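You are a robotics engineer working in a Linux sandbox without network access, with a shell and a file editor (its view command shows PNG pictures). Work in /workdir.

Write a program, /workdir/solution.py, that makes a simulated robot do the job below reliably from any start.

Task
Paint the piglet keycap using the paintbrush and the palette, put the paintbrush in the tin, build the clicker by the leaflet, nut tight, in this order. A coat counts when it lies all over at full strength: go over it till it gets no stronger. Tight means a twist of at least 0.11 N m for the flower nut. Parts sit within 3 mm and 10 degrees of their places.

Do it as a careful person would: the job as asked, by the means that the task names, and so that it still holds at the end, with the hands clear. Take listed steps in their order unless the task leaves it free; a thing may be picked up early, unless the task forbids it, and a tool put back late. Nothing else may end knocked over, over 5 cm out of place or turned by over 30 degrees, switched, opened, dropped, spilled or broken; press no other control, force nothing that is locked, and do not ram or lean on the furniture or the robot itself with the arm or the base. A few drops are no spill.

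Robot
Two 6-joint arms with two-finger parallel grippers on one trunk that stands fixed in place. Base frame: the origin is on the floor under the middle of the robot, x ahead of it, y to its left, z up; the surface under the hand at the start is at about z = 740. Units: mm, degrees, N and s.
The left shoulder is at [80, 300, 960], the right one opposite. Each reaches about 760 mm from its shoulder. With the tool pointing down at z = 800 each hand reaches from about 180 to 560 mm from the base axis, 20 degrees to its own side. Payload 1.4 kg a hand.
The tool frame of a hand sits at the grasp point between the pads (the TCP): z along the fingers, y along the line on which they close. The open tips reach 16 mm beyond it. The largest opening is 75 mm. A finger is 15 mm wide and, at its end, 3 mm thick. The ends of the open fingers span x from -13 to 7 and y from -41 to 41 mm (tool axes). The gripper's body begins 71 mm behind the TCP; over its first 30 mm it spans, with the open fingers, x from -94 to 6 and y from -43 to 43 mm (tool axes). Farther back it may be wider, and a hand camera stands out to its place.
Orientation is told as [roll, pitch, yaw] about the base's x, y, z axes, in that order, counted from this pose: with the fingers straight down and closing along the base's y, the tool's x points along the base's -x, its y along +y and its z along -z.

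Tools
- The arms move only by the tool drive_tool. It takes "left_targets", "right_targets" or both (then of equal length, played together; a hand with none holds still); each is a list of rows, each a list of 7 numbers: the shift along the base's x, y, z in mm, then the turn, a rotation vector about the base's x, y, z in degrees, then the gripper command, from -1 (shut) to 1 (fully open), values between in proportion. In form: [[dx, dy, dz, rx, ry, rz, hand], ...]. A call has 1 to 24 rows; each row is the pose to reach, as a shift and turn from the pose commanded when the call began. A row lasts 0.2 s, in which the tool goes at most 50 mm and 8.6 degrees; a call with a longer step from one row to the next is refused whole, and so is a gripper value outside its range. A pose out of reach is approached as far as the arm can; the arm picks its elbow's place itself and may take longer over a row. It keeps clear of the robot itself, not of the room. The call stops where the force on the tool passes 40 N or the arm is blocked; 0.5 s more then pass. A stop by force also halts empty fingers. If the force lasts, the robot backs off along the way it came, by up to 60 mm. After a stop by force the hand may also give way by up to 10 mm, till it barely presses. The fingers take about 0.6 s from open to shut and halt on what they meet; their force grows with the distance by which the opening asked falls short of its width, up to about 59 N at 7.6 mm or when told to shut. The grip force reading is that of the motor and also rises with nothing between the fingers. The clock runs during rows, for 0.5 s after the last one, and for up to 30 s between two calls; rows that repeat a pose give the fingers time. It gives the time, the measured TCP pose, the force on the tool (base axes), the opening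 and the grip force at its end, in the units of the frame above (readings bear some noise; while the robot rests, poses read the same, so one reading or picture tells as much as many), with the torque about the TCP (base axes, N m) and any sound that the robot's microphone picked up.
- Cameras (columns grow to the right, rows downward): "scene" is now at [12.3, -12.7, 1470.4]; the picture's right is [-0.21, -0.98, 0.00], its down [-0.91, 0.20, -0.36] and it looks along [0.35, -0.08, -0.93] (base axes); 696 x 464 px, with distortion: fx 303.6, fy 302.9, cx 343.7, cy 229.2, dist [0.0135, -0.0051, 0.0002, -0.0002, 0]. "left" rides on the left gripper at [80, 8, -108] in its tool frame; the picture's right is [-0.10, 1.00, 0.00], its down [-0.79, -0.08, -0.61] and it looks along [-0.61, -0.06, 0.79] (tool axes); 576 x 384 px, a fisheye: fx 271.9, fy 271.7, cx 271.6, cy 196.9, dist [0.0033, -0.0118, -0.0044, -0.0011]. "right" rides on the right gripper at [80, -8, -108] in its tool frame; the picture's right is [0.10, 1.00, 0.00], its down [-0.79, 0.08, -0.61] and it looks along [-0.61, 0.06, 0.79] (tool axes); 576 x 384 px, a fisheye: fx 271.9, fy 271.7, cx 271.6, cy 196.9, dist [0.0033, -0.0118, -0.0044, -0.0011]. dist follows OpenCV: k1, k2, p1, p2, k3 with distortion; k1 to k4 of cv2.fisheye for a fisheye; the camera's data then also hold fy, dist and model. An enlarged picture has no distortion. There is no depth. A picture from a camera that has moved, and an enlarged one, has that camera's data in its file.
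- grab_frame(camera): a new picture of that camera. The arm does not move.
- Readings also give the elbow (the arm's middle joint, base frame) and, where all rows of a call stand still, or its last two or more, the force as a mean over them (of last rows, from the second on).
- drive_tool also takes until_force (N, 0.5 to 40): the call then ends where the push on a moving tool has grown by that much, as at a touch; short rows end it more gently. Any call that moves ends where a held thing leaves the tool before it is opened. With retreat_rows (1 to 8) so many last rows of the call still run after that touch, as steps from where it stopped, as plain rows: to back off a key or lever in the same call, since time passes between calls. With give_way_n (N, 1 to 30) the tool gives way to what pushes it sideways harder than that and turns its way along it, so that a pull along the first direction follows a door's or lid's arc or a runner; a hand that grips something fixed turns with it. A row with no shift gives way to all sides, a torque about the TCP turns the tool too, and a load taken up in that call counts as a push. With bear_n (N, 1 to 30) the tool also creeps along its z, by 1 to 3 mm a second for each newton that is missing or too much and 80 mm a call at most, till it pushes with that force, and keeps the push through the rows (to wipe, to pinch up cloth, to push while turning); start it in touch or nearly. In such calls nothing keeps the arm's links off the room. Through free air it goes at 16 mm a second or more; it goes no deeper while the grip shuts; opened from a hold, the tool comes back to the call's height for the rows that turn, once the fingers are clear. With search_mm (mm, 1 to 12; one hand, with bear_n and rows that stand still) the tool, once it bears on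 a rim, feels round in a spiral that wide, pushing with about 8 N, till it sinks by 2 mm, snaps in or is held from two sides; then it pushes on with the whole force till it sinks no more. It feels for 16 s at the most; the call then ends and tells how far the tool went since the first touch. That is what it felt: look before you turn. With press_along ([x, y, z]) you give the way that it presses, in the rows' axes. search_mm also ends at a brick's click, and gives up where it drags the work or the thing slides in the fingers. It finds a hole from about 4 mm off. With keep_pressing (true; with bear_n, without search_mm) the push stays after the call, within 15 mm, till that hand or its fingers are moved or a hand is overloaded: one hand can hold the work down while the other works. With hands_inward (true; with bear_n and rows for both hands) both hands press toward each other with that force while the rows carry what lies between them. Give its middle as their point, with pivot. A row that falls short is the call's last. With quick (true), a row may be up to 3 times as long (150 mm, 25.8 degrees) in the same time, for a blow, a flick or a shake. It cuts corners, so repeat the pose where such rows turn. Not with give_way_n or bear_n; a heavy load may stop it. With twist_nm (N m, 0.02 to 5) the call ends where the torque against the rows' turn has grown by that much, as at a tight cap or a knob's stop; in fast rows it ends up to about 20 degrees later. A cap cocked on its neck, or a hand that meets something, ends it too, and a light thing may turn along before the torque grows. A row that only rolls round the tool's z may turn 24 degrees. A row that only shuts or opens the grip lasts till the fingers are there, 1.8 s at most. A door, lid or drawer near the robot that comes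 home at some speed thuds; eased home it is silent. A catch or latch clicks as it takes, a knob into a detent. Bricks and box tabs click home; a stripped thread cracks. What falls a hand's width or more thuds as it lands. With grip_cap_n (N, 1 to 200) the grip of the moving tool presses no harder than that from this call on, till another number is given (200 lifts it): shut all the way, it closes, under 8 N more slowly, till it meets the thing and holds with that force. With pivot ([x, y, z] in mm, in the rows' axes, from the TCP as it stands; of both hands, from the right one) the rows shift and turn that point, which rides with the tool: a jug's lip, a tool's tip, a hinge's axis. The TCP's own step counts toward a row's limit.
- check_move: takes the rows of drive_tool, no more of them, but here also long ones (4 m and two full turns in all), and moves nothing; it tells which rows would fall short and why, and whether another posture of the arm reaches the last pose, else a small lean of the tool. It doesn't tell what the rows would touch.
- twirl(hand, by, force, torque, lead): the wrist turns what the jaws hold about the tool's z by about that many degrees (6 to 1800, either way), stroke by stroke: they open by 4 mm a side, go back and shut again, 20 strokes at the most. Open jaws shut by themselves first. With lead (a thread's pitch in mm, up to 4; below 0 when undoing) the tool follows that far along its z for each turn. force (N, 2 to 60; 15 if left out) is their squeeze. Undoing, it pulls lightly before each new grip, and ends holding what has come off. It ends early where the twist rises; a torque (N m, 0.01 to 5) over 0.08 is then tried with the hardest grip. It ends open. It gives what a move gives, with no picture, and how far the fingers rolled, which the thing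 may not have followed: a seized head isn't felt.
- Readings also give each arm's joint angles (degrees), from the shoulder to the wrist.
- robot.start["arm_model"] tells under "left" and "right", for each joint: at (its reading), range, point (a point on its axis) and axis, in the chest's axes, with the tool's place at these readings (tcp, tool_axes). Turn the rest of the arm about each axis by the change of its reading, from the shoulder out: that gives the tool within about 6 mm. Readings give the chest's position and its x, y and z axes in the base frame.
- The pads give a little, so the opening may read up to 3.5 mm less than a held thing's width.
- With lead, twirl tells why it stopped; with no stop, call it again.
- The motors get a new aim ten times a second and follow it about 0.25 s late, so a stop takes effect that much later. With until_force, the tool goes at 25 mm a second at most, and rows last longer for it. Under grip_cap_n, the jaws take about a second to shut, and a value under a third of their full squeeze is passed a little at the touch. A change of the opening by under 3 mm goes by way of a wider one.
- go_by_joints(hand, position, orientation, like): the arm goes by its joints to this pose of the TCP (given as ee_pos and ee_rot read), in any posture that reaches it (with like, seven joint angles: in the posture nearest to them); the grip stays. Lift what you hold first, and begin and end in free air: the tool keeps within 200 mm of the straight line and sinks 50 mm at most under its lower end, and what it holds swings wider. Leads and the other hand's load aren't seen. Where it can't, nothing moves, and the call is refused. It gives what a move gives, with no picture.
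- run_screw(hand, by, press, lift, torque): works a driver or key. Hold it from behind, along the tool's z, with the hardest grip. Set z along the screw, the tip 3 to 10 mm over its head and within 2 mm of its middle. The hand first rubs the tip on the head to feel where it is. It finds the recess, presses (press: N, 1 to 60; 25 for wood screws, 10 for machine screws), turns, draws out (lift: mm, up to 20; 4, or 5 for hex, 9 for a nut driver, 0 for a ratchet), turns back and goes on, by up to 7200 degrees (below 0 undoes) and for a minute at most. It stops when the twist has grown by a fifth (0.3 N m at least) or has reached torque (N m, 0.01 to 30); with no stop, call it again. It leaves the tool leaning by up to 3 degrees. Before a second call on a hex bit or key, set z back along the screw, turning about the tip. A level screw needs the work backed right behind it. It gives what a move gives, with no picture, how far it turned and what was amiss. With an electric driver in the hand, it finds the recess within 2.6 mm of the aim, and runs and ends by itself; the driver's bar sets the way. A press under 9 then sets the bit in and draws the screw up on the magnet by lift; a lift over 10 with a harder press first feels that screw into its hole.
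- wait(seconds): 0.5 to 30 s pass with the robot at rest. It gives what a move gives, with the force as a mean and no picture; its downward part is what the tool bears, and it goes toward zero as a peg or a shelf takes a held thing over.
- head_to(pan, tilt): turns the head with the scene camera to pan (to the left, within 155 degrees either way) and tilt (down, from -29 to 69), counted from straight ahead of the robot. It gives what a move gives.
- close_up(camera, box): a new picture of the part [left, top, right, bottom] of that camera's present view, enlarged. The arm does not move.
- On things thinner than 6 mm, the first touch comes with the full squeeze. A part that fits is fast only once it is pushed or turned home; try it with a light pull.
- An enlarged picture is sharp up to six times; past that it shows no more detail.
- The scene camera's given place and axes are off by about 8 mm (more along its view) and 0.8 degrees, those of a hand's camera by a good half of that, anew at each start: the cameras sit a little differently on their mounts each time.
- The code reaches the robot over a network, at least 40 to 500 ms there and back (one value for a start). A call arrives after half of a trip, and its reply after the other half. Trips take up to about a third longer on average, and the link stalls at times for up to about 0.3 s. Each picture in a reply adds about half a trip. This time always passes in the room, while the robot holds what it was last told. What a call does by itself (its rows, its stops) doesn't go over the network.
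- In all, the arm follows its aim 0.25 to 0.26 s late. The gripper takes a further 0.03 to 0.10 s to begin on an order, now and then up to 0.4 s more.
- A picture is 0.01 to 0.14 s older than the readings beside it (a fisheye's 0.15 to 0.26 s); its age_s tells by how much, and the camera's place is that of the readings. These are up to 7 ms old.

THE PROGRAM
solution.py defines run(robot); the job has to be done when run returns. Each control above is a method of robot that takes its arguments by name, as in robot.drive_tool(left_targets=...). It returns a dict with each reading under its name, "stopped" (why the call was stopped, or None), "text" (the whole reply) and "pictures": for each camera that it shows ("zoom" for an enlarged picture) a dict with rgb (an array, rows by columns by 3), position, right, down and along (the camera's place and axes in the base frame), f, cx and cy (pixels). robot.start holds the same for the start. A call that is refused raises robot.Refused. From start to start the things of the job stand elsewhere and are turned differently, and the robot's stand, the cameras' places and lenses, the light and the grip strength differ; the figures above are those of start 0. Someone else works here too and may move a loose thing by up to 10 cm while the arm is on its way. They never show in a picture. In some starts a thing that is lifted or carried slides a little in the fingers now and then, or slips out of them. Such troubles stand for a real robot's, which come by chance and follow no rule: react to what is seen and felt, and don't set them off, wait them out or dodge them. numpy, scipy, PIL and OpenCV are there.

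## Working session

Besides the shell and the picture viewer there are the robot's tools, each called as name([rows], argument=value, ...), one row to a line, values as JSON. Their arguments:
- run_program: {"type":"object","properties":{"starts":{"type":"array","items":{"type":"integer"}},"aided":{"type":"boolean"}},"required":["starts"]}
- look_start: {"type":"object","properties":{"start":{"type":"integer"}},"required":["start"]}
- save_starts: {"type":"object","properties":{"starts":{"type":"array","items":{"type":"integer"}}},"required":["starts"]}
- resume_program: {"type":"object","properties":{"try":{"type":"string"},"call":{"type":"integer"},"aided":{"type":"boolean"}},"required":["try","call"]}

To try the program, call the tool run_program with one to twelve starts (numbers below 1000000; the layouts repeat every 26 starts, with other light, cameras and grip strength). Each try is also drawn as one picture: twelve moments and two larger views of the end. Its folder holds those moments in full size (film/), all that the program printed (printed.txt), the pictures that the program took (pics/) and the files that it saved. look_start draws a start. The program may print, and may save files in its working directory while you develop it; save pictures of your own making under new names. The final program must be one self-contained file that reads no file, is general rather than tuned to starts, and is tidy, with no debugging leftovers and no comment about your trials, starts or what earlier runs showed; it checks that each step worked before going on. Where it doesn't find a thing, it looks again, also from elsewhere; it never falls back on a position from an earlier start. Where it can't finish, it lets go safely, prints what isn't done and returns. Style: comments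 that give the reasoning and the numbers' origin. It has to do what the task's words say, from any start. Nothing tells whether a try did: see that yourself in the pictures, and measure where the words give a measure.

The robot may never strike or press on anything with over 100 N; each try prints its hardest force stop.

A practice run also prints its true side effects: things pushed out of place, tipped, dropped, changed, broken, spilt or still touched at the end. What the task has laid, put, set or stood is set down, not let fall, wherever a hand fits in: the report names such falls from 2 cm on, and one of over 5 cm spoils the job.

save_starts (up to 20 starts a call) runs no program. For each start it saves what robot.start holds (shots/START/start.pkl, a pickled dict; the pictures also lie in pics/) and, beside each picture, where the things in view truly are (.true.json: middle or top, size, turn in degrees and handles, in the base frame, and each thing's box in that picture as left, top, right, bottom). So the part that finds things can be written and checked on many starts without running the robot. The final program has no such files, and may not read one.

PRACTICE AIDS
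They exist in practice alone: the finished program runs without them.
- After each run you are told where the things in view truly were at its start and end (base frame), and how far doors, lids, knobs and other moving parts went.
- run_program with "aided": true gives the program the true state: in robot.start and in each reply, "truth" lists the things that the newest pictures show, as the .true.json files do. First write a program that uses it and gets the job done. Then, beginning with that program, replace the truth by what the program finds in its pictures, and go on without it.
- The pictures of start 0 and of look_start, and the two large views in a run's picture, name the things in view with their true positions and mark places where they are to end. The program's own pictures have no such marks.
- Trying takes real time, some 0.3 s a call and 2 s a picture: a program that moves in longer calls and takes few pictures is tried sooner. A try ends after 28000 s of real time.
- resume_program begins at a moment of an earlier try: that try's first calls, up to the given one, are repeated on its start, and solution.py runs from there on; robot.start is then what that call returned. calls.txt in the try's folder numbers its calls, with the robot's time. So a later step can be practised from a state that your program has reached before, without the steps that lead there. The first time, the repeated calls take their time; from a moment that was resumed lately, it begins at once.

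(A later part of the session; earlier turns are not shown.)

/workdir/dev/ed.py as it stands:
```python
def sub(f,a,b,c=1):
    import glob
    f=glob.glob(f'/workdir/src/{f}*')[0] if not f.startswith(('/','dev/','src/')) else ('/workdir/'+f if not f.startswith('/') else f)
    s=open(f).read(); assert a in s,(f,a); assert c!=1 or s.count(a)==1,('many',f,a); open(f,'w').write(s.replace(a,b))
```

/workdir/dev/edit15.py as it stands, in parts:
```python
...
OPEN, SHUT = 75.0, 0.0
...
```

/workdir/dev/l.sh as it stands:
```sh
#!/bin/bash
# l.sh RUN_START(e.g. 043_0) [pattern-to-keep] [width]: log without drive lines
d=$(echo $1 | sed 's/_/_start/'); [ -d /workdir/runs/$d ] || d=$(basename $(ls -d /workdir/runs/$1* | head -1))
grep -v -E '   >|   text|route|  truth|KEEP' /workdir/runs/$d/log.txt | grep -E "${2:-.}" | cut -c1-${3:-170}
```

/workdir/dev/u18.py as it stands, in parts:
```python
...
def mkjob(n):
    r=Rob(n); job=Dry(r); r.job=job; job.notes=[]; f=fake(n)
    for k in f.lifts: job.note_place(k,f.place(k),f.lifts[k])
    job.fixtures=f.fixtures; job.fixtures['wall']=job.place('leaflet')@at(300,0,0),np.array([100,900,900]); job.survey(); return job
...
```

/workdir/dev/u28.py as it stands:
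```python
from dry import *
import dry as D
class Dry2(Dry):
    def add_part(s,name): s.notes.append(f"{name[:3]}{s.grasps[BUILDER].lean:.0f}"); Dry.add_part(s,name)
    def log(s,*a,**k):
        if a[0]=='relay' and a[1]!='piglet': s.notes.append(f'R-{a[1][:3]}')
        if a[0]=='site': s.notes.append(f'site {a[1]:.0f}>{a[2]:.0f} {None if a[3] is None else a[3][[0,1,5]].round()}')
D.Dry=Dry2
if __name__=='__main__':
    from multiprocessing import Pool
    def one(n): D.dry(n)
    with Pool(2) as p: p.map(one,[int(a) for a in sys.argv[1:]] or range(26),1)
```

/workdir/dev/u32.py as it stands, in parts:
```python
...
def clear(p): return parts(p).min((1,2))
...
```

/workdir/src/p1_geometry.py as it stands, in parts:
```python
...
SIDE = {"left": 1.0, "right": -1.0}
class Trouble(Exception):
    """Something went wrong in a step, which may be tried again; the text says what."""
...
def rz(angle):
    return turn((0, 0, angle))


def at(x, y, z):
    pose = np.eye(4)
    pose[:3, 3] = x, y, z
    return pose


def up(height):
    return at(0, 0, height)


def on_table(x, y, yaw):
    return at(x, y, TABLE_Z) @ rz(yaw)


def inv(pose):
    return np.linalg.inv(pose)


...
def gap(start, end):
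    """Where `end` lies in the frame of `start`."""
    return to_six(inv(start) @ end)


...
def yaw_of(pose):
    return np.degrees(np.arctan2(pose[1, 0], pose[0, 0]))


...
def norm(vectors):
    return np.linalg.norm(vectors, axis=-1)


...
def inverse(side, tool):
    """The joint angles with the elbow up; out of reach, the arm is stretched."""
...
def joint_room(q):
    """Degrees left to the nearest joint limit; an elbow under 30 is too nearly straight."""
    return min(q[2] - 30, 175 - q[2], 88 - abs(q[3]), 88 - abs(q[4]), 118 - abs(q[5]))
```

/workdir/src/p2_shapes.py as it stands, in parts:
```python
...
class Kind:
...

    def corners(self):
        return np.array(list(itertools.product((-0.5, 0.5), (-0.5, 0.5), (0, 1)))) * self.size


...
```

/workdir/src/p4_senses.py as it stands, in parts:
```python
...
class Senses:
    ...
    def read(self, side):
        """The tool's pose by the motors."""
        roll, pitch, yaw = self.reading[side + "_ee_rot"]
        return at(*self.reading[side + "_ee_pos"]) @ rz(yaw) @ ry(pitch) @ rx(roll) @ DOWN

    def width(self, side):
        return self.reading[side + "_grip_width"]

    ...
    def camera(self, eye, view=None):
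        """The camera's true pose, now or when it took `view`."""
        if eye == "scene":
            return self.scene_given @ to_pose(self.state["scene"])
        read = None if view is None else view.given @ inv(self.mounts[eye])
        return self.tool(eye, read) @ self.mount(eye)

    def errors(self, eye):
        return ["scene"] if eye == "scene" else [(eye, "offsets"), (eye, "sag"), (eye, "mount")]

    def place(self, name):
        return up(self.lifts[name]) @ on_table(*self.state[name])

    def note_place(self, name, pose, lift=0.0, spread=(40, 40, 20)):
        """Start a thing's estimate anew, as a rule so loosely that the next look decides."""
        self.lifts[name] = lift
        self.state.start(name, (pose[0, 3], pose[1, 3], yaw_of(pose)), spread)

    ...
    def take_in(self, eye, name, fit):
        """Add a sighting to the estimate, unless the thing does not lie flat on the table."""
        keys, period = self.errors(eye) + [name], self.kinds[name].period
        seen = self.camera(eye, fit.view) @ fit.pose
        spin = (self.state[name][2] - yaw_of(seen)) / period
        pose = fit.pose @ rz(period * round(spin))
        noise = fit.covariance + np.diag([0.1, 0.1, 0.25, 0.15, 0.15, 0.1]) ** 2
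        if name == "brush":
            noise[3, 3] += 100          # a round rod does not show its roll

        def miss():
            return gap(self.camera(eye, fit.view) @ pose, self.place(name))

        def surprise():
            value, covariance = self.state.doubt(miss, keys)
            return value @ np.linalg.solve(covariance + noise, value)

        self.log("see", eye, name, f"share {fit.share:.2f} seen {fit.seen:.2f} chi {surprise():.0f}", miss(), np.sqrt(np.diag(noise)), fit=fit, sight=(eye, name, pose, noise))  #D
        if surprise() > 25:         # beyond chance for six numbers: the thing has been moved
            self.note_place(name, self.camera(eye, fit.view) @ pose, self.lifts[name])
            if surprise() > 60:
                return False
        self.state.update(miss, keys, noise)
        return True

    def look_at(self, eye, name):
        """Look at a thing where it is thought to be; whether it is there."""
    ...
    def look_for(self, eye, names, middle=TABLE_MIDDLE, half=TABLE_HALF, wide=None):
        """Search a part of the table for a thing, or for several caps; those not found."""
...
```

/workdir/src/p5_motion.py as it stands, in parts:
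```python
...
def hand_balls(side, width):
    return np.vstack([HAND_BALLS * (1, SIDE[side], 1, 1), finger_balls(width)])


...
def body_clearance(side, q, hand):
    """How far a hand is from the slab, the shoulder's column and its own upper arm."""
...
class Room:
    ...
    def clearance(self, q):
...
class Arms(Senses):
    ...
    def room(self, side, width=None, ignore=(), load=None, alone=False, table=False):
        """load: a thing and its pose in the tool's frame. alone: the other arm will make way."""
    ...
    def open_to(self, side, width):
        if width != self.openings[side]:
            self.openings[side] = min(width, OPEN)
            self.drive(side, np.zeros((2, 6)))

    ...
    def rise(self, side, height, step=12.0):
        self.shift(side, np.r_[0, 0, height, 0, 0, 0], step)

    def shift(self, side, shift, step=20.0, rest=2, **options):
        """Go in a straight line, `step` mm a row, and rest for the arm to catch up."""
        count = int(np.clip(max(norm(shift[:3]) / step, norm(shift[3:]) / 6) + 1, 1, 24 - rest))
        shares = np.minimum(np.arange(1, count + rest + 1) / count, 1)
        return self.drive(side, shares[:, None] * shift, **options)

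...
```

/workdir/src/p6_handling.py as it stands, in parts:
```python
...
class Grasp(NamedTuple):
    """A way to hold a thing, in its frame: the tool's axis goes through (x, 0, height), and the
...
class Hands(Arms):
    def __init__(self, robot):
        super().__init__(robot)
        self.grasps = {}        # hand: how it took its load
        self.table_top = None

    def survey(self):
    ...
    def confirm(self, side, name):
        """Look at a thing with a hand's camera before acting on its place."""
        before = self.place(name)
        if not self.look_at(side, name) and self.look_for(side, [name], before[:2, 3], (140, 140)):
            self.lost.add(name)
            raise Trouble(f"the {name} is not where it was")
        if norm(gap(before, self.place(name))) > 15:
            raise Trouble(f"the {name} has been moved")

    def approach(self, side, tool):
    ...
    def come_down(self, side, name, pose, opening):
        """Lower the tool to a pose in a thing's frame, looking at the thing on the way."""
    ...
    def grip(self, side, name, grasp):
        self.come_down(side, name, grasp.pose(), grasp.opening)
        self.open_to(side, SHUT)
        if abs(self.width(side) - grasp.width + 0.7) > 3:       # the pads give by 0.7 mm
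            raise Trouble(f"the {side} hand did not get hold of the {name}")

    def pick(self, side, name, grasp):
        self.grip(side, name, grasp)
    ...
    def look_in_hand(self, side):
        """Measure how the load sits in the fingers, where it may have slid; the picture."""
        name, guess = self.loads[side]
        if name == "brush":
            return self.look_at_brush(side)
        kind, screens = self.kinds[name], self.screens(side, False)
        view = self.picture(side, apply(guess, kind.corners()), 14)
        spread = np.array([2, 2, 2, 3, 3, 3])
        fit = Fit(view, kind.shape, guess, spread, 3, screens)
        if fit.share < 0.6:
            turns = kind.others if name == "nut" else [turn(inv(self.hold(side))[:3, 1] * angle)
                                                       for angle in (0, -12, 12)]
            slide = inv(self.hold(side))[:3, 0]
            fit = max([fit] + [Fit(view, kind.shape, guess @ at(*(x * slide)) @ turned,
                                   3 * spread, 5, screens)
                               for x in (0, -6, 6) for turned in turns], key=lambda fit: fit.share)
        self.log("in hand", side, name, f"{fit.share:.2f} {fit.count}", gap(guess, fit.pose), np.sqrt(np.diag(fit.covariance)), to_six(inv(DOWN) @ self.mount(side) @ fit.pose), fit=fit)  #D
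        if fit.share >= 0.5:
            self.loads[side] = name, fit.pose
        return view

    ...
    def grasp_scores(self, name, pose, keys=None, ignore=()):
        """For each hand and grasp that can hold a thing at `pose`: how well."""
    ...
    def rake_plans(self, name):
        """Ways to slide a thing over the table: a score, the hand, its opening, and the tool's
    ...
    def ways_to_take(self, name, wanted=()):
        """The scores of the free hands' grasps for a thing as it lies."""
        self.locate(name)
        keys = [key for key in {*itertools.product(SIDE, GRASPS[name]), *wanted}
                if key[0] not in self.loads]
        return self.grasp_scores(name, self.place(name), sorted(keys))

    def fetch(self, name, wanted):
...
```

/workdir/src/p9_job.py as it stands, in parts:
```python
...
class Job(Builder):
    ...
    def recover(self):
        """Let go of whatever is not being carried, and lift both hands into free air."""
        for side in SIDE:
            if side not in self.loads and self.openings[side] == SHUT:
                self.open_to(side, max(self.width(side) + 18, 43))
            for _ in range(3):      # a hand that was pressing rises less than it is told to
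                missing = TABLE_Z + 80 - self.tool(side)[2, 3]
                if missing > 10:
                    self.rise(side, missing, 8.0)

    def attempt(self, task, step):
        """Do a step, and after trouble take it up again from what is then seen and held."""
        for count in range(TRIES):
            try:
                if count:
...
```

```bash
cd /workdir; cat src/p3*
```

```text
# ---------------------------------------------------------------------------------------------
# Pictures: search by colour, then fit the outline to a fraction of a pixel
# ---------------------------------------------------------------------------------------------

TABLE_RGB = np.array([85.0, 122.0, 160.0], np.float32)

# Hues as (ln red/green, ln blue/green), counted from the table's, in the scene camera. The hand
# cameras show all hues a third stronger.
HUES = {"table": (0, 0), "white": (0.21, -0.17), "pink": (0.55, -0.03), "rose": (0.9, -0.01),
        "red": (1.4, -0.08), "green": (-0.07, -0.27), "yellow": (0.4, -1.0), "wood": (0.5, -0.52)}
HAND_SATURATION = 1.33


class View:
    """One picture, balanced so that the table has the same colour in every light.

    `usual` is the table's colour in that camera's first picture, for pictures without table.
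    """

    def __init__(self, data, saturation=1.0, usual=None):
        self.f, self.fy = data["f"], data.get("fy", data["f"])
        self.middle = np.array([data["cx"], data["cy"]]) - 0.5      # pixel centres are at .5
        self.model, self.dist = data.get("model"), data.get("dist")
        left, _, right = np.linalg.svd(np.array([data["right"], data["down"], data["along"]]).T)
        self.given = at(*data["position"])
        self.given[:3, :3] = left @ right
        rgb = np.asarray(data["rgb"], np.float32)
        few = rgb[::4, ::4].reshape(-1, 3)
        # The table is the bluest large area in any picture of the work.
        blueness = np.log((few[:, 2] + 15) / (few[:, 0] + 15)) - (few[:, 1] > 1.05 * few[:, 2])
        table = few[np.abs(blueness - np.percentile(blueness, 95, method="nearest")) < 0.08]
        self.table = np.maximum(np.median(table, axis=0), 20)
        if usual is not None:
            change = np.log(self.table / usual)
            if np.ptp(change) > 0.2 or abs(change.mean()) > 0.45:
                self.table = usual
        self.rgb = rgb * (TABLE_RGB / self.table)
        self.saturation = saturation
        self.size = np.array(rgb.shape[1::-1])

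    def project(self, points):
        """Pixels of points given in the camera's frame."""
        flat, k = points[..., :2], self.dist
        if self.model == "fisheye":
            off = norm(flat) + 1e-9
            angle = np.arctan2(off, points[..., 2])
            held = np.minimum(angle, 1.5) ** 2
            flat = flat * (angle * np.polyval([*k[::-1], 1], held) / off)[..., None]
        else:
            flat = flat / np.maximum(points[..., 2:], 1.0)
            if self.model:
                held = np.minimum(norm(flat) ** 2, 2.5)[..., None]
                flat = flat * (1 + held * (k[0] + held * k[1]))
        return flat * (self.f, self.fy) + self.middle

    def shows(self, pixels, margin=3):
        return ((pixels > margin) & (pixels < self.size - 1 - margin)).all(-1)

    def sample(self, pixels):
        return cv2.remap(self.rgb, pixels.astype(np.float32), None, cv2.INTER_LINEAR)

    def plan(self, pose, half, step):
        """The xy plane of `pose` (camera's frame) seen square on: rows along x, columns y."""
        x, y = np.meshgrid(*(np.arange(-h, h + 1e-6, step) for h in half), indexing="ij")
        points = np.stack([x, y, 0 * x], -1)
        return self.sample(self.project(apply(pose, points))), points

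    def colours(self, rgb):
        """Each pixel's nearest hue; what is too dark to tell (the robot, holes) has no name."""
        log = (np.log(rgb + 4) - np.log(TABLE_RGB + 4)) / self.saturation
        red, blue = log[..., 0] - log[..., 1], log[..., 2] - log[..., 1]
        nearest = np.argmin([np.hypot(red - r, blue - b) for r, b in HUES.values()], 0)
        names = np.array(list(HUES))[nearest]
        return np.where(rgb.max(-1) < np.where(names == "white", 75, 45), "", names)


def search(view, camera, kind, middle, half, count, lift=0.0):
    """Places on the table, best first, that have the thing's colours with table all round.

    The table round it tells a thing from its drawing on the leaflet. Hidden pixels count
    neither way.
    """
    step, band = (3.0, 15.0) if kind.size[0] * kind.size[1] > 9000 else (2.0, 10.0)
    height = lift + min(0.7 * kind.size[2], 16)
    rgb, points = view.plan(inv(camera) @ at(*middle, TABLE_Z + height), half, step)
    names = view.colours(rgb)
    table = (names == "table").astype(np.float32)
    maps = [np.isin(names, colours) - table for *_, colours in kind.patches]
    reach = int((norm(kind.size[:2]) / 2 + band) / step) + 1
    grid = np.stack(np.meshgrid(*[np.arange(-reach, reach + 1) * step] * 2, indexing="ij"), -1)
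    best, best_yaw = np.full(names.shape, -1.0), np.zeros(names.shape)
    for yaw in kind.yaws:
        local, score = grid @ rz(yaw)[:2, :2], 0
        for (length, width, x, _), colour_map in zip(kind.patches, maps):
            outside = (np.abs(local - (x, 0)) - (length / 2, width / 2)).max(-1)
            inner, outer = outside < 0, (outside > step) & (outside < band + step)
            if not kind.size[2]:
                outer &= local[..., 0] < x + length / 2     # the leaflet goes on behind its foot
            weights = (0.6 * inner / inner.sum() - 0.4 * outer / outer.sum()) / len(maps)
            score += cv2.filter2D(colour_map, -1, weights.astype(np.float32),
                                  borderType=cv2.BORDER_CONSTANT)
        best_yaw[score > best] = yaw
        best = np.maximum(best, score)
    for _ in range(count):
        peak = np.unravel_index(best.argmax(), best.shape)
        if best[peak] < 0.35:
            return
        yield up(lift) @ on_table(*(middle + points[peak][:2]), best_yaw[peak])
        best[norm(points - points[peak]) < max(25, 0.4 * kind.size.max())] = -1


class Fit:
    """A thing's pose in the camera's frame, found by laying its outline on the picture's edges.

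    `spread` is how far the true pose may lie from the guess (six numbers, the thing's axes).
    `screens` are convex solids in the camera's frame that may hide a part of the thing.
    `share` is the part of the visible outline that was found, `seen` the part that is visible.
    """

    def __init__(self, view, shape, guess, spread, reach=4.0, screens=()):
        self.view, self.shape, self.pose = view, shape, guess
        self.share, self.seen, self.count = 0.0, 0.0, 0
        self.covariance = np.diag(np.square(spread))
        scale = view.f / norm(apply(guess, shape.sections[:, 0])).min()         # pixels a mm
        last = max(2.5, 0.6 * scale)
        reaches = [max(last, reach * scale)]
        while reaches[-1] > last:
            reaches.append(max(last, 0.62 * reaches[-1]))
        prior = np.diag(1 / np.square(spread))
        for round_, pixels in enumerate(reaches + [last]):
            if round_ % 3 == 0 or round_ == len(reaches):
                hidden = self.hidden_layers(screens, scale)
            points, normals, edges, visible = self.find_edges(pixels, hidden)
            if len(points) < 8:
                return
            for _ in range(3):
                miss, slope = self.misses(points, normals, edges)
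                typical = max(0.4, 1.5 * np.median(np.abs(miss)), (pixels - last) / 4)
                # Neighbouring pieces err alike, so all of them count as some 30 measurements.
                weight = min(1, 30 / len(points)) / (typical ** 2 + miss ** 2)
                information = slope.T @ (slope * weight[:, None]) + prior
                pull = slope.T @ (weight * miss) + prior @ gap(guess, self.pose)
                self.pose = self.pose @ to_pose(-np.linalg.solve(information, pull))
        self.count = int((np.abs(miss) < 0.35 * last).sum())
        self.share, self.seen = self.count / visible, visible / len(shape.layers)
        self.covariance = np.linalg.inv(information)
        self.debug = points, edges, miss  #D

    def hidden_layers(self, screens, scale):
        """For each pixel, the highest layer that covers it."""
        layers = np.zeros(self.view.size[::-1], np.uint8)
        solids = [(apply(self.pose, points), layer) for points, layer in self.shape.solids if layer]
        solids += [(points, 99) for points in screens]
        for points, layer in sorted(solids, key=lambda solid: solid[1]):
            hull = cv2.convexHull(np.clip(self.view.project(points), -9000, 9000).astype(np.int32))
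            cv2.fillConvexPoly(layers, hull, layer)
            cv2.polylines(layers, [hull], True, layer, int(4 + scale * (3 if layer == 99 else 1)))
        return layers

    def find_edges(self, reach, hidden):
        """For each visible piece, the strongest step of its contrast across the outline."""
        view, shape = self.view, self.shape
        sight = shape.sections.mean(1) - inv(self.pose)[:3, 3]
        outward = np.cross(sight, shape.directions)
        outermost = np.einsum("nkc,nc->nk", shape.sections, outward).argmax(1)
        points = shape.sections[np.arange(len(sight)), outermost]
        pixels = view.project(apply(self.pose, points))
        along = unit(view.project(apply(self.pose, points + 0.05 * shape.directions)) - pixels)
        column, row = np.clip(pixels, 0, view.size - 1).astype(int).T
        visible = view.shows(pixels) & (hidden[row, column] <= shape.layers)
        if visible.sum() < 8:
            return (), (), (), 0
        points, pixels, along = points[visible], pixels[visible], along[visible]
        normals = np.c_[-along[:, 1], along[:, 0]]
        step = max(0.5, reach / 24)
        offsets = np.arange(-int(reach / step) - 6, int(reach / step) + 7) * step
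        across = pixels[:, None] + offsets[:, None] * normals[:, None]
        rgb = sum(view.sample(across + k * 2 * step * along[:, None]) for k in (-1, 0, 1)) / 3
        profile = np.einsum("nkc,nmc->nkm", rgb, shape.contrasts[visible]).min(2)
        drop = -gaussian_filter1d(profile, 2.0, axis=1, order=1, mode="nearest")
        drop[~view.shows(across, 2)] = 0
        peak = (drop * np.exp(-0.5 * (offsets / reach) ** 2))[:, 6:-6].argmax(1) + 6
        before, top, after = (drop[np.arange(len(peak)), peak + k] for k in (-1, 0, 1))
        found = (top > 1.0) & (top >= before) & (top >= after)
        offset = offsets[peak] + step * (before - after) / np.minimum(
            2 * (before - 2 * top + after), -1e-6)
        edges = pixels + offset[:, None] * normals
        return points[found], normals[found], edges[found], visible.sum()

    def misses(self, points, normals, edges):
        """Pixels by which each piece misses its edge, and how that changes with the pose."""
        def miss_of(moved):
            return ((self.view.project(apply(self.pose, moved)) - edges) * normals).sum(1)

        miss = miss_of(points)
        slope = np.stack([miss_of(points + 0.01 * axis) - miss for axis in np.eye(3)], 1) / 0.01
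        return miss, np.c_[slope, np.radians(np.cross(points, slope))]


def read_face(view, pose):
    """The animal on the cap at `pose` (camera's frame), the face's turn and how well it matches."""
    def details(picture):
        return (cv2.GaussianBlur(picture, (0, 0), 3) - cv2.GaussianBlur(picture, (0, 0), 16)).ravel()

    rgb, points = view.plan(pose @ up(CAP_HEIGHT + 0.6), (12, 12), 0.25)
    # A mark is darker than what lies round it, and no wider than 9 mm; a shadow is wider.
    ground = cv2.morphologyEx(cv2.GaussianBlur(rgb[..., 1], (0, 0), 2), cv2.MORPH_CLOSE,
                              cv2.getStructuringElement(cv2.MORPH_ELLIPSE, (37, 37)))
    ink, matches = details(np.maximum(1 - rgb[..., 1] / (ground + 1), 0)), []
    for animal, angle in itertools.product(CAPS, (0, 90, 180, 270)):
        drawing = np.zeros(ground.shape, np.float32)
        for x, y, a, b, slant, _, strength in face_marks(animal):
            local = apply(inv(rz(angle) @ at(x, y, 0) @ rz(slant)), points)
            drawing[norm(local[..., :2] / (a, b)) < 1] = strength
        matches.append((np.nan_to_num(np.corrcoef(ink, details(drawing))[0, 1]), animal, angle))
    match, animal, angle = max(matches)
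    return animal, angle, match


def ferrule_ends(view, pose):
    """Where the grey ferrule of the brush near `pose` meets the red handle and the wet tuft.

    Each is a point in the camera's frame, or None if it does not show. The brush's outline
    alone tells too little of its place lengthwise.
    """
    line = pose @ at(*FERRULE[0]) @ ry(2.5)
    rgb, points = view.plan(line, (44, 2), 0.2)
    rise = gaussian_filter1d(np.median(rgb @ HANDLE, 1), 4, order=1, mode="nearest")
    x = points[:, 0, 0]
    handle = (-rise * (np.abs(x) < 22)).argmax()
    tuft = (rise * (np.abs(x - x[handle] - 33) < 7)).argmax()
    ferrule_ends.debug = x[handle], x[tuft], rise[handle], rise[tuft]  #D
    # These edges rise by 6 to 14 a sample; a dry tuft's rises by 2 at most.
    return [apply(line, (x[end], 0, 0)) if abs(rise[end]) > 3.5 else None for end in (handle, tuft)]


def identify(view, name, kinds, guesses, spread, screens):
    """Fit a place that `search` found in each way that the thing may lie; the name and best fit.

    Caps are told apart by their faces, so the name may be that of another cap.
    """
    reach = 8 if kinds[name].is_long else 5
    if name in CAPS:
        body = max((Fit(view, BLANK_CAP, guesses[0] @ rz(angle), spread, reach, screens)
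                    for angle in (0, -20, 20)), key=lambda fit: fit.share)
        animal, angle, match = read_face(view, body.pose)
        fit = Fit(view, kinds[animal].shape, body.pose @ rz(angle), spread, 1.5, screens)
        fit.match = match  #D
        if match < 0.6:
            fit.share = 0.0
        return animal, fit
    fits = [Fit(view, kinds[name].shape, guess, spread, reach, screens) for guess in guesses]
    identify.shares = [round(fit.share, 2) for fit in fits]  #D
    return name, max(fits, key=lambda fit: fit.share)
```

```bash
cd /workdir; cat > dev/edit16.py <<'EOF'
from ed import sub
sub('p2','''    def corners(self):
''','''    def nearest_alike(self, pose, guess):
        """Of the poses in which the thing looks as it does at `pose`, the one nearest the guess."""
        return pose @ rz(self.period * round(yaw_of(inv(pose) @ guess) / self.period))

    def corners(self):
''')
sub('p4','''        keys, period = self.errors(eye) + [name], self.kinds[name].period
        seen = self.camera(eye, fit.view) @ fit.pose
        spin = (self.state[name][2] - yaw_of(seen)) / period
        pose = fit.pose @ rz(period * round(spin))
''','''        keys, guess = self.errors(eye) + [name], inv(self.camera(eye, fit.view)) @ self.place(name)
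        pose = self.kinds[name].nearest_alike(fit.pose, guess)
''')
sub('p6','''            self.loads[side] = name, fit.pose
''','''            self.loads[side] = name, kind.nearest_alike(fit.pose, guess)
''')
sub('p6','''        self.table_top = None
''','''        self.failed = []        # the hands and grasps that have failed on a thing as it lies
        self.table_top = None
''')
sub('p6','''        if not self.look_at(side, name) and self.look_for(side, [name], before[:2, 3], (140, 140)):
            self.lost.add(name)
            raise Trouble(f"the {name} is not where it was")
        if norm(gap(before, self.place(name))) > 15:
            raise Trouble(f"the {name} has been moved")
''','''        if not self.look_at(side, name) and self.look_for(side, [name], before[:2, 3], (140, 140)):
            self.lost.add(name)
        if name in self.lost or norm(gap(before, self.place(name))) > 15:
            self.failed.clear()
            raise Trouble(f"the {name} is not where it was")
''')
sub('p6','''        self.come_down(side, name, grasp.pose(), grasp.opening)
        self.open_to(side, SHUT)
''','''        self.failed.append((side, grasp))       # till it has worked
        self.come_down(side, name, grasp.pose(), grasp.opening)
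        self.open_to(side, SHUT)
''')
sub('p6','''did not get hold of the {name}")
''','''did not get hold of the {name}")
        self.failed.clear()
''')
sub('p6','''        return self.grasp_scores(name, self.place(name), sorted(keys))
''','''        return {key: score - 6 * self.failed.count(key) for key, score
                in self.grasp_scores(name, self.place(name), sorted(keys)).items()}
''')
sub('p9','''                if missing > 10:
                    self.rise(side, missing, 8.0)
''','''                if missing > 10:
                    # From under the slab's edge it has to come out as it rises.
                    above = inverse(side, up(missing) @ self.read(side))
                    hand = hand_balls(side, self.width(side))
                    outward = np.clip(self.body_margin - body_clearance(side, above, hand), 0, 30)
                    self.shift(side, np.r_[outward, 0, missing, 0, 0, 0], 8.0)
''')
EOF
cd dev; PYTHONPATH=.:$PYTHONPATH python3 edit16.py; grep -n "self.lost" ../src/* | cut -c1-150; cat u18.py | head -20
```

```text
../src/p5_motion.py:102:        self.lost = set()           # things to be searched for before they are used
../src/p5_motion.py:150:        self.lost.add(name)
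../src/p6_handling.py:87:            self.lost.update(self.look_for("scene", names, wide=wide))
../src/p6_handling.py:129:                        self.lost.add(name)
../src/p6_handling.py:131:                        self.lost.discard(name)
../src/p6_handling.py:144:        if name not in self.lost:
../src/p6_handling.py:157:        self.lost.remove(name)
../src/p6_handling.py:163:            self.lost.add(name)
../src/p6_handling.py:164:        if name in self.lost or norm(gap(before, self.place(name))) > 15:
../src/p6_handling.py:388:            self.lost.add(name)
../src/p7_painting.py:230:            self.lost.add("brush")
../src/p8_building.py:180:        self.lost.add(name)
from dry import *
def mkjob(n):
    r=Rob(n); job=Dry(r); r.job=job; job.notes=[]; f=fake(n)
    for k in f.lifts: job.note_place(k,f.place(k),f.lifts[k])
    job.fixtures=f.fixtures; job.fixtures['wall']=job.place('leaflet')@at(300,0,0),np.array([100,900,900]); job.survey(); return job
if __name__=='__main__':
  for n in range(26):
    j=mkjob(n); out=[]
    for k in j.lifts:
        if k in GRASPS:
            sc=j.ways_to_take(k,PEN_GRASPS if k=='brush' else ())
            if k=='brush': sc={a:b for a,b in sc.items() if a in PEN_GRASPS}
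            m=max(sc.values(),default=-99)
            if m<0: out.append(f'{k} {np.round(j.state[k])} {m:.0f}')
    print(n,np.round(j.state['leaflet']),out)
```

```bash
cd /workdir/dev; nproc; time OMP_NUM_THREADS=1 python3 u26.py
```

```text
2
810 moves; raked 12 bad 5
0 nut [176. 225.  68.] near panda 12
0 piglet [168. 167. -36.] near panda 12
0 piglet [169.  69. -51.] near base 66
4 hen [161. 354. -49.] near nut 119
4 cow [174. 141.  74.] near panda 113
real	0m36.881s
user	1m9.993s
sys	0m0.398s
```

```bash
cd /workdir/dev; time OMP_NUM_THREADS=1 python3 u28.py | cut -c1-220
```

```text
0 OK 316 2923 13s site -inf>9 [340. 100.  60.] | cov0 | nut0 | hen0 | cow0 | R-pan | pan0 | pig0
1 OK 334 3102 15s site -inf>8 [300. -20. 120.] | cov0 | nut0 | hen-15 | R-cow | cow-15 | R-pan | pan0 | pig0
2 OK 320 2951 11s site -inf>8 [400.  20. -75.] | cov0 | nut0 | hen0 | R-cow | cow0 | pan0 | pig-15
3 OK 324 2940 17s site -inf>4 [ 380.  -60. -105.] | cov0 | nut-30 | hen-15 | R-cow | cow0 | pan-15 | pig-15
4 OK 284 2682 15s site 4>9 [320. 120.  60.] | cov0 | nut0 | hen0 | cow0 | pan-15 | pig0
5 OK 307 2902 9s site -inf>9 [380.  20.  60.] | cov0 | nut0 | hen0 | R-cow | cow0 | pan0 | pig0
7 OK 330 3051 11s site 2>9 [400.  20.  60.] | cov-15 | nut0 | R-hen | hen0 | cow-15 | R-pan | pan0 | pig0
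8 OK 316 2922 8s site 2>8 [360.  80.  90.] | cov0 | nut0 | R-hen | hen0 | cow-15 | R-pan | pan0 | pig0
9 OK 311 2853 9s site 5>9 [400.  60. -75.] | cov-15 | nut0 | R-hen | hen0 | cow0 | R-pan | pan0 | pig-15
6 OK 342 3137 47s site -inf>5 [ 380.  -60. -105.] | R-cov | cov0 | nut-30 | R-hen | hen-30 | R-cow | cow0 | pan-15 | pig-15
10 OK 317 2877 17s site -inf>9 [240.   0. -90.] | cov0 | nut0 | hen0 | cow0 | R-pan | pan0 | pig0
12 OK 299 2822 11s site -inf>8 [400.  20. -75.] | cov0 | nut0 | hen0 | cow-15 | pan0 | pig0
11 OK 311 2932 13s site -inf>9 [380.  20.  45.] | cov0 | nut0 | hen0 | cow-15 | pan0 | pig0
14 OK 310 2776 9s site -inf>8 [360.  80. 120.] | cov0 | nut0 | hen0 | R-cow | cow0 | pan0 | pig0
13 OK 319 2885 14s site -inf>9 [400.  60. -75.] | cov0 | nut0 | hen0 | R-cow | cow0 | pan0 | pig-15
16 OK 294 2768 9s site 13>13 None | cov0 | nut0 | R-hen | hen0 | cow-15 | pan0 | pig0
15 OK 314 3001 15s site -inf>8 [420.  60.  60.] | cov0 | nut0 | hen0 | cow-15 | pan0 | pig0
17 OK 292 2799 18s site 3>9 [380.  40.  45.] | cov-15 | nut0 | hen0 | cow-30 | pan-15 | pig0
18 OK 315 2915 16s site 13>13 None | cov0 | nut0 | R-hen | hen0 | R-cow | cow0 | R-pan | pan0 | pig0
19 OK 294 2747 11s site 5>9 [ 420.   60. -105.] | cov0 | nut0 | hen0 | cow0 | pan0 | pig-30
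20 OK 310 2851 12s site -inf>9 [320.  80.  75.] | cov0 | nut0 | R-hen | hen0 | R-cow | cow0 | pan0 | pig0
21 OK 290 2774 9s site -inf>9 [360.  80.  75.] | cov0 | nut0 | hen0 | cow0 | pan0 | pig0
22 OK 305 2901 18s site 0>9 [380.  20.  60.] | cov0 | nut0 | hen0 | R-cow | cow0 | pan0 | pig0
24 OK 319 2997 26s site -inf>9 [400.  20.  60.] | R-cov | cov0 | nut0 | hen0 | R-cow | cow0 | pan0 | pig0
23 OK 329 3039 49s site -inf>4 [ 360.  -80. -105.] | cov0 | nut-30 | R-hen | hen0 | cow-15 | R-pan | pan-15 | pig-15
25 OK 320 2957 21s site -inf>9 [320.  20.  60.] | cov0 | nut0 | R-hen | hen0 | cow0 | R-pan | pan0 | pig0
real	3m36.504s
user	6m58.050s
sys	0m0.382s
```

```bash
cd /workdir/dev; cat > u34.py <<'EOF'
from u18 import *
j=mkjob(0)
for xy in ((172,82),(187,69),(169,69),(165,160),(174,141),(161,354)):
    j.note_place('piglet',on_table(*xy,-45)); j.lifts.pop('panda',None); j.lifts.pop('nut',None)
    w=j.ways_to_take('piglet'); p=list(j.rake_plans('piglet'))
    print(xy,'grasps',{(k[0],k[1].yaw,k[1].lean):round(v) for k,v in w.items()},'rakes',len(p))
    for side in SIDE:
      best=[]
      for yaw in range(0,360,15):
        for lean in (60,50,42,30,15,0):
          T=at(*xy,740)@rz(yaw)@Grasp(0,5,2,0,0,lean).pose(); room=j.room(side,50,('piglet',),alone=True)
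          q=inverse(side,T); q2=inverse(side,up(45)@T)
          best.append((round(min(joint_room(q)-3,room.clearance(q)),1),yaw,lean,round(joint_room(q)-3),round(room.clearance(q)),round(room.clearance(q2)),round(body_clearance(side,q,room.bare_hand))))
      print('  ',side,[tuple(map(float,b)) for b in sorted(best)[::-1][:4]])
EOF
python3 u34.py
```

```text
(172, 82) grasps {} rakes 16
   left [(8.5, 0.0, 30.0, 39.0, 8.0, 1.0, 22.0), (8.4, 345.0, 30.0, 32.0, 8.0, -5.0, 14.0), (7.3, 15.0, 30.0, 47.0, 7.0, -5.0, 14.0), (5.3, 345.0, 42.0, 19.0, 5.0, -3.0, 22.0)]
   right [(8.5, 0.0, 30.0, 22.0, 8.0, 1.0, 22.0), (7.9, 15.0, 30.0, 8.0, 8.0, -5.0, 14.0), (7.3, 345.0, 30.0, 36.0, 7.0, -5.0, 14.0), (5.3, 345.0, 42.0, 28.0, 5.0, -3.0, 22.0)]
(187, 69) grasps {} rakes 77
   left [(22.9, 0.0, 30.0, 35.0, 23.0, 16.0, 29.0), (21.8, 15.0, 30.0, 44.0, 22.0, 10.0, 28.0), (13.8, 30.0, 30.0, 46.0, 14.0, 4.0, 20.0), (13.3, 345.0, 30.0, 29.0, 13.0, 10.0, 28.0)]
   right [(21.1, 0.0, 30.0, 21.0, 23.0, 16.0, 29.0), (13.3, 345.0, 30.0, 35.0, 13.0, 10.0, 28.0), (8.0, 15.0, 30.0, 8.0, 22.0, 10.0, 28.0), (5.3, 345.0, 42.0, 26.0, 5.0, 12.0, 35.0)]
(169, 69) grasps {} rakes 5
   left [(5.5, 0.0, 30.0, 38.0, 5.0, -2.0, 19.0), (5.4, 345.0, 30.0, 31.0, 5.0, -8.0, 11.0), (5.3, 345.0, 42.0, 18.0, 5.0, -6.0, 19.0), (5.3, 15.0, 42.0, 37.0, 5.0, -6.0, 19.0)]
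   right [(5.5, 0.0, 30.0, 24.0, 5.0, -2.0, 19.0), (5.4, 15.0, 30.0, 12.0, 5.0, -8.0, 11.0), (5.3, 345.0, 42.0, 30.0, 5.0, -6.0, 19.0), (5.3, 0.0, 42.0, 11.0, 5.0, 0.0, 26.0)]
(165, 160) grasps {} rakes 0
   left [(5.3, 345.0, 42.0, 27.0, 5.0, -10.0, 16.0), (5.3, 15.0, 42.0, 38.0, 5.0, -10.0, 16.0), (5.3, 0.0, 42.0, 32.0, 5.0, -4.0, 23.0), (1.5, 0.0, 30.0, 43.0, 1.0, -6.0, 16.0)]
   right [(5.3, 345.0, 42.0, 17.0, 5.0, -10.0, 16.0), (0.3, 345.0, 30.0, 26.0, 0.0, -12.0, 7.0), (0.3, 330.0, 42.0, 28.0, 0.0, -16.0, 6.0), (-8.2, 330.0, 30.0, 24.0, -8.0, -16.0, -2.0)]
(174, 141) grasps {} rakes 14
   left [(10.5, 0.0, 30.0, 41.0, 10.0, 3.0, 24.0), (10.4, 345.0, 30.0, 36.0, 10.0, -3.0, 16.0), (9.3, 15.0, 30.0, 44.0, 9.0, -3.0, 16.0), (5.3, 345.0, 42.0, 24.0, 5.0, -1.0, 24.0)]
   right [(9.3, 345.0, 30.0, 28.0, 9.0, -3.0, 16.0), (5.9, 0.0, 30.0, 6.0, 10.0, 3.0, 24.0), (5.3, 345.0, 42.0, 19.0, 5.0, -1.0, 24.0), (5.3, 330.0, 42.0, 31.0, 5.0, -7.0, 15.0)]
(161, 354) grasps {} rakes 0
   left [(5.3, 345.0, 42.0, 37.0, 5.0, -14.0, 13.0), (5.3, 15.0, 42.0, 33.0, 5.0, -14.0, 13.0), (5.3, 0.0, 42.0, 34.0, 5.0, -8.0, 20.0), (-2.5, 0.0, 30.0, 37.0, -3.0, -10.0, 12.0)]
   right [(-19.2, 315.0, 50.0, -19.0, -14.0, -23.0, -8.0), (-20.2, 330.0, 60.0, -19.0, -20.0, -34.0, -14.0), (-22.1, 315.0, 42.0, -19.0, -22.0, -28.0, -16.0), (-24.4, 330.0, 50.0, -19.0, -24.0, -35.0, -18.0)]
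```

```bash
cd /workdir; dev/l.sh 054_7 . 190 | awk '/STEP put the cover on/{p=1} p' | head -90
```

```text
[385 778] STEP put the cover on 
[390 792] see left cover share 0.86 seen 1.00 chi 2 [-0.13 -1.37  0.99 -0.04 -0.13  0.13] [0.17 0.13 0.32 0.72 0.2  0.11] #175
[392 795] see left cover share 0.81 seen 1.00 chi 3 [ 0.71  0.73  0.57 -0.22 -0.29  0.04] [0.27 0.13 0.35 0.74 0.2  0.12] #176
[394 800] at grasp left cover [-23.97   0.    17.91   0.   -15.     0.  ] [ 0.6  -0.51  0.37 -0.02 -0.09  0.21] 
[397 804] in hand left cover 0.80 228 [ 1.   -0.14 -0.06  0.29  0.17 -0.25] [0.2  0.09 0.19 0.81 0.11 0.06] [ 19.58  -0.14 -23.04   0.25  15.17  -0.28] #177
[399 811] see left base share 0.57 seen 0.46 chi 5 [-0.93 -0.57  1.51 -0.83  0.66  0.09] [0.8  0.4  0.8  0.41 0.49 0.24] #178
[401 813] see left base share 0.55 seen 0.54 chi 4 [-0.25 -0.17 -0.36  0.6   0.33  0.47] [0.75 0.34 0.68 0.4  0.49 0.23] #179
[403 816] in hand left cover 0.79 225 [-0.08  0.17  0.09 -0.46  0.06  0.01] [0.19 0.09 0.18 0.82 0.11 0.06] [ 19.52   0.05 -22.96  -0.2   15.28  -0.18] #180
[407 826] hover cover [ 0.29 -0.14 41.89 -0.02  0.01  0.18] 
[409 829] in hand left cover 0.81 233 [ 0.32  0.07  1.14  0.25 -3.52  0.18] [0.18 0.09 0.19 0.84 0.12 0.06] [ 20.13   0.11 -21.94   0.07  11.76  -0.03] #181
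[409 829] height [ 1.62 -1.8  33.25 -0.33 -4.12  0.32] 
[409 829] TROUBLE put the cover on the cover has caught on the switches 
[411 834] STEP put the cover on 
[413 836] not there left base 0.48 127 [1.44 2.12 1.65 0.38 0.26 0.44] #182
[414 836] TROUBLE put the cover on the base is not where it was 
[414 836] STEP put the cover on 
[417 842] candidate scene base base [416.  52.] 0.81 400 [np.float64(0.81)] #183
[417 842] see scene base share 0.81 seen 0.93 chi 1368 [-36.32   0.42  -0.34  -0.59  -0.25  -0.18] [0.37 0.42 0.91 0.3  0.26 0.15] #184
[419 848] see left base share 0.83 seen 0.45 chi 2 [-0.33 -1.51  1.1  -0.7   0.07  0.11] [0.3  0.25 0.48 0.36 0.35 0.19] #185
[421 850] see left base share 0.80 seen 0.52 chi 6 [-0.45  0.32 -0.64  0.92  0.08  0.15] [0.36 0.23 0.45 0.35 0.35 0.18] #186
[423 853] in hand left cover 0.80 230 [ 0.05  0.03 -0.07 -0.03 -0.01 -0.03] [0.19 0.1  0.21 0.86 0.13 0.06] [ 20.12   0.14 -21.98   0.07  11.75  -0.07] #187
[427 863] hover cover [-0.1  -0.2  41.97 -0.02 -0.07  0.08] 
[429 866] in hand left cover 0.77 219 [-0.19 -0.02  0.19 -0.38 -0.01  0.02] [0.22 0.1  0.22 0.88 0.13 0.06] [ 19.98   0.12 -21.75  -0.31  11.74  -0.02] #188
[429 866] height [-0.66  0.49 18.18 -0.4   0.02  0.1 ] 
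[432 870] part left cover 0.78 258 [-1.47  0.79  0.74 -0.2   0.21 -0.01] #189
[432 870] STEP put the nut on 
[435 878] see left nut share 0.92 seen 1.00 chi 9 [ 2.95 -3.21  1.89 -0.07 -0.22  0.14] [0.12 0.12 0.29 0.34 0.35 0.25] #190
[437 881] not there left nut 0.00 0 [0.81 0.54 0.44 0.16 0.19 0.39] #191
[438 881] TROUBLE put the nut on the nut is not where it was 
[439 884] STEP put the nut on 
[442 888] candidate scene nut nut [404. 230.] 0.97 101 [np.float64(0.95), np.float64(0.96), np.float64(0.31), np.float64(0.97)] #192
[442 888] see scene nut share 0.97 seen 1.00 chi 15072 [-71.46  11.3   -3.4   -0.05   0.15  -0.44] [0.79 0.65 1.62 0.54 0.56 0.72] #193
[445 896] see left nut share 0.92 seen 1.00 chi 14 [ 0.37 -4.    1.04  0.2  -0.38  0.26] [0.12 0.12 0.29 0.32 0.35 0.24] #194
[447 899] see left nut share 0.91 seen 1.00 chi 5 [ 0.05 -0.01  0.42  0.56 -0.32 -0.09] [0.12 0.12 0.27 0.28 0.33 0.23] #195
[451 909] at grasp left nut [  -0.19   -0.57   18.6     0.      0.   -108.  ] [ 0.02 -1.33  1.3   0.05 -0.13 -0.01] 
[454 913] in hand left nut 0.96 64 [ 0.33  0.73  0.32 -0.66  0.5  -2.15] [0.08 0.11 0.13 0.26 0.38 0.36] [ -0.79   0.09 -16.29  -0.91  -0.28 105.85] #196
[454 913] easiest left 14.38 [462.12 125.71 781.8    0.     0.   -15.64] 
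[456 916] see left base share 0.72 seen 0.50 chi 3 [ 0.05 -0.57 -0.56 -0.85  0.19  0.14] [0.34 0.28 0.45 0.54 0.23 0.12] #197
[458 918] in hand left nut 0.50 31 [  0.97   2.47  18.2  -10.16   4.54   2.72] [0.13 0.13 0.16 0.56 0.8  0.58] [ -3.68   0.43   1.87 -12.28  -6.53 108.14] #198
[459 918] see left base share 0.65 seen 0.42 chi 10 [ 1.22 -0.17 -0.36 -0.78  0.2   0.15] [0.31 0.26 0.4  0.51 0.23 0.11] #199
[460 918] stud 1.00 27 [-0.37 -0.38] #200
[465 932] hover nut [  1.98  -7.18  53.55  -0.16  -1.85 -75.18] 
[466 935] peck [0. 0.] [ 8.76 -1.98 50.39] 
[468 940] peck [-3.28  0.99] [ 8.71 -1.54 50.65] 
[470 945] peck [-7.85  2.81] [ 8.33 -1.29 50.32] 
[472 950] peck [-13.07   3.58] [ 7.73 -1.05 49.89] 
[474 955] peck [-17.39   3.13] [ 7.45 -1.51 50.86] 
[476 960] peck [-20.33   3.17] [ 7.41 -1.19 50.49] 
[477 961] TROUBLE put the nut on the nut has missed the stud 
[480 968] STEP put the nut on 
[480 968] easiest left 13.07 [462.15 124.06 781.8    0.     0.   -15.77] 
[482 970] not there left base 0.10 17 [3.17 3.27 0.79 0.22 0.14 2.04] #201
[484 970] candidate left base base [401.67  61.02] 0.53 87 [np.float64(0.53)] #202
[484 970] see left base share 0.53 seen 0.25 chi 72 [  5.08 -21.01   2.08  -0.7   -0.49 -10.74] [0.37 0.35 0.49 0.69 0.4  0.19] #203
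[484 970] TROUBLE put the nut on the base has been moved 
[484 970] STEP put the nut on 
[484 970] easiest left 9.92 [ 427.8   133.07  781.8     0.      0.   -170.14] 
[487 982] see left base share 0.75 seen 0.34 chi 2 [-1.05 -2.    1.33  0.26  0.43 -0.12] [0.36 0.32 0.66 0.62 0.69 0.16] #204
[489 984] in hand left nut 0.86 56 [  0.34   0.63 -18.31   9.15  -3.71  -4.15] [0.11 0.12 0.15 0.3  0.51 0.47] [ -0.7    0.04 -16.2   -2.24  -0.84 104.34] #205
[490 984] see left base share 0.76 seen 0.33 chi 1 [-0.27 -0.13  0.12  0.15  0.58 -0.01] [0.34 0.29 0.6  0.56 0.63 0.16] #206
[491 984] stud 0.00 0 [-1.5 -1.5] #207
[495 995] hover nut [  0.13   0.38  42.32   0.11  -0.05 120.2 ] 
[496 998] peck [0. 0.] [ 0.07 -0.3  32.14] 
[497 998] in hand left nut 0.81 55 [-0.03 -0.02  0.04 -0.55  0.27 -0.24] [0.09 0.11 0.13 0.3  0.44 0.38] [ -0.68   0.01 -16.15  -2.86  -1.15 104.09] #208
[497 998] height [ -0.22  -0.18  32.17  -0.34  -0.28 119.96] 
[500 1002] part left nut 0.92 96 [-0.68  0.15 -0.33 -0.08 -0.48 48.06] #209
[500 1002] STEP tighten the nut 
[500 1002] nut plan left 57.97 -102.03 (48, 12, 6, -85, 0, -30) 
[504 1014] see right base share 0.67 seen 0.68 chi 6 [-4.29 -1.2  -2.31 -0.34  0.45 -0.4 ] [0.38 0.16 0.3  0.32 0.19 0.11] #210
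[506 1016] see right base share 0.66 seen 0.68 chi 5 [ 0.28  1.01 -0.07 -0.23  0.    0.12] [0.34 0.15 0.29 0.29 0.18 0.11] #211
[508 1023] at grasp right base [-90.69   0.    23.06   0.   -30.     0.  ] [-0.85  0.3  -0.11 -0.04  0.11 -0.03] 
[511 1028] see left base share 0.87 seen 0.37 chi 1 [-0.45 -1.46  0.16 -0.08  0.14 -0.05] [0.29 0.3  0.72 0.6  0.5  0.18] #212
[512 1028] part left nut 0.86 89 [-0.1  -0.47  2.49 -0.29 -0.17 47.9 ] #213
[518 1044] stroke 0 5.70 False 159.45 
[520 1049] part left nut 0.82 85 [ 0.23 -0.56 -0.28 -0.29 -0.3  57.4 ] #214
[524 1060] stroke 1 5.47 False 158.84 
[526 1065] part left nut 0.73 76 [-1.44  0.38 -0.25 -0.02 -0.   56.55] #215
[530 1075] stroke 2 4.80 False 158.93 
[532 1080] part left nut 0.79 82 [-0.45  1.45  0.   -0.14 -0.17 57.39] #216
[536 1091] stroke 3 4.63 False 158.73 
[538 1096] part left nut 0.82 85 [  0.1    0.12  -0.21  -0.28   0.09 -15.06] #217
[542 1106] stroke 4 4.08 False 159.14 
[544 1111] part left nut 0.82 85 [  0.14   0.2   -0.24  -0.01   0.2  -14.8 ] #218
[548 1121] stroke 5 3.46 False 159.12 
[550 1126] part left nut 0.78 81 [-0.35 -0.72  0.04  0.19  0.21 57.39] #219
[554 1137] stroke 6 3.05 False 159.03 
[556 1142] part left nut 0.76 79 [ 1.13  0.78 -0.22 -0.17 -0.32 56.85] #220
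[560 1153] stroke 7 2.58 False 159.22 
[562 1158] part left nut 0.76 79 [-0.24 -0.22  0.01 -0.16  0.03 58.34] #221
[566 1169] stroke 8 2.30 False 158.84 
```

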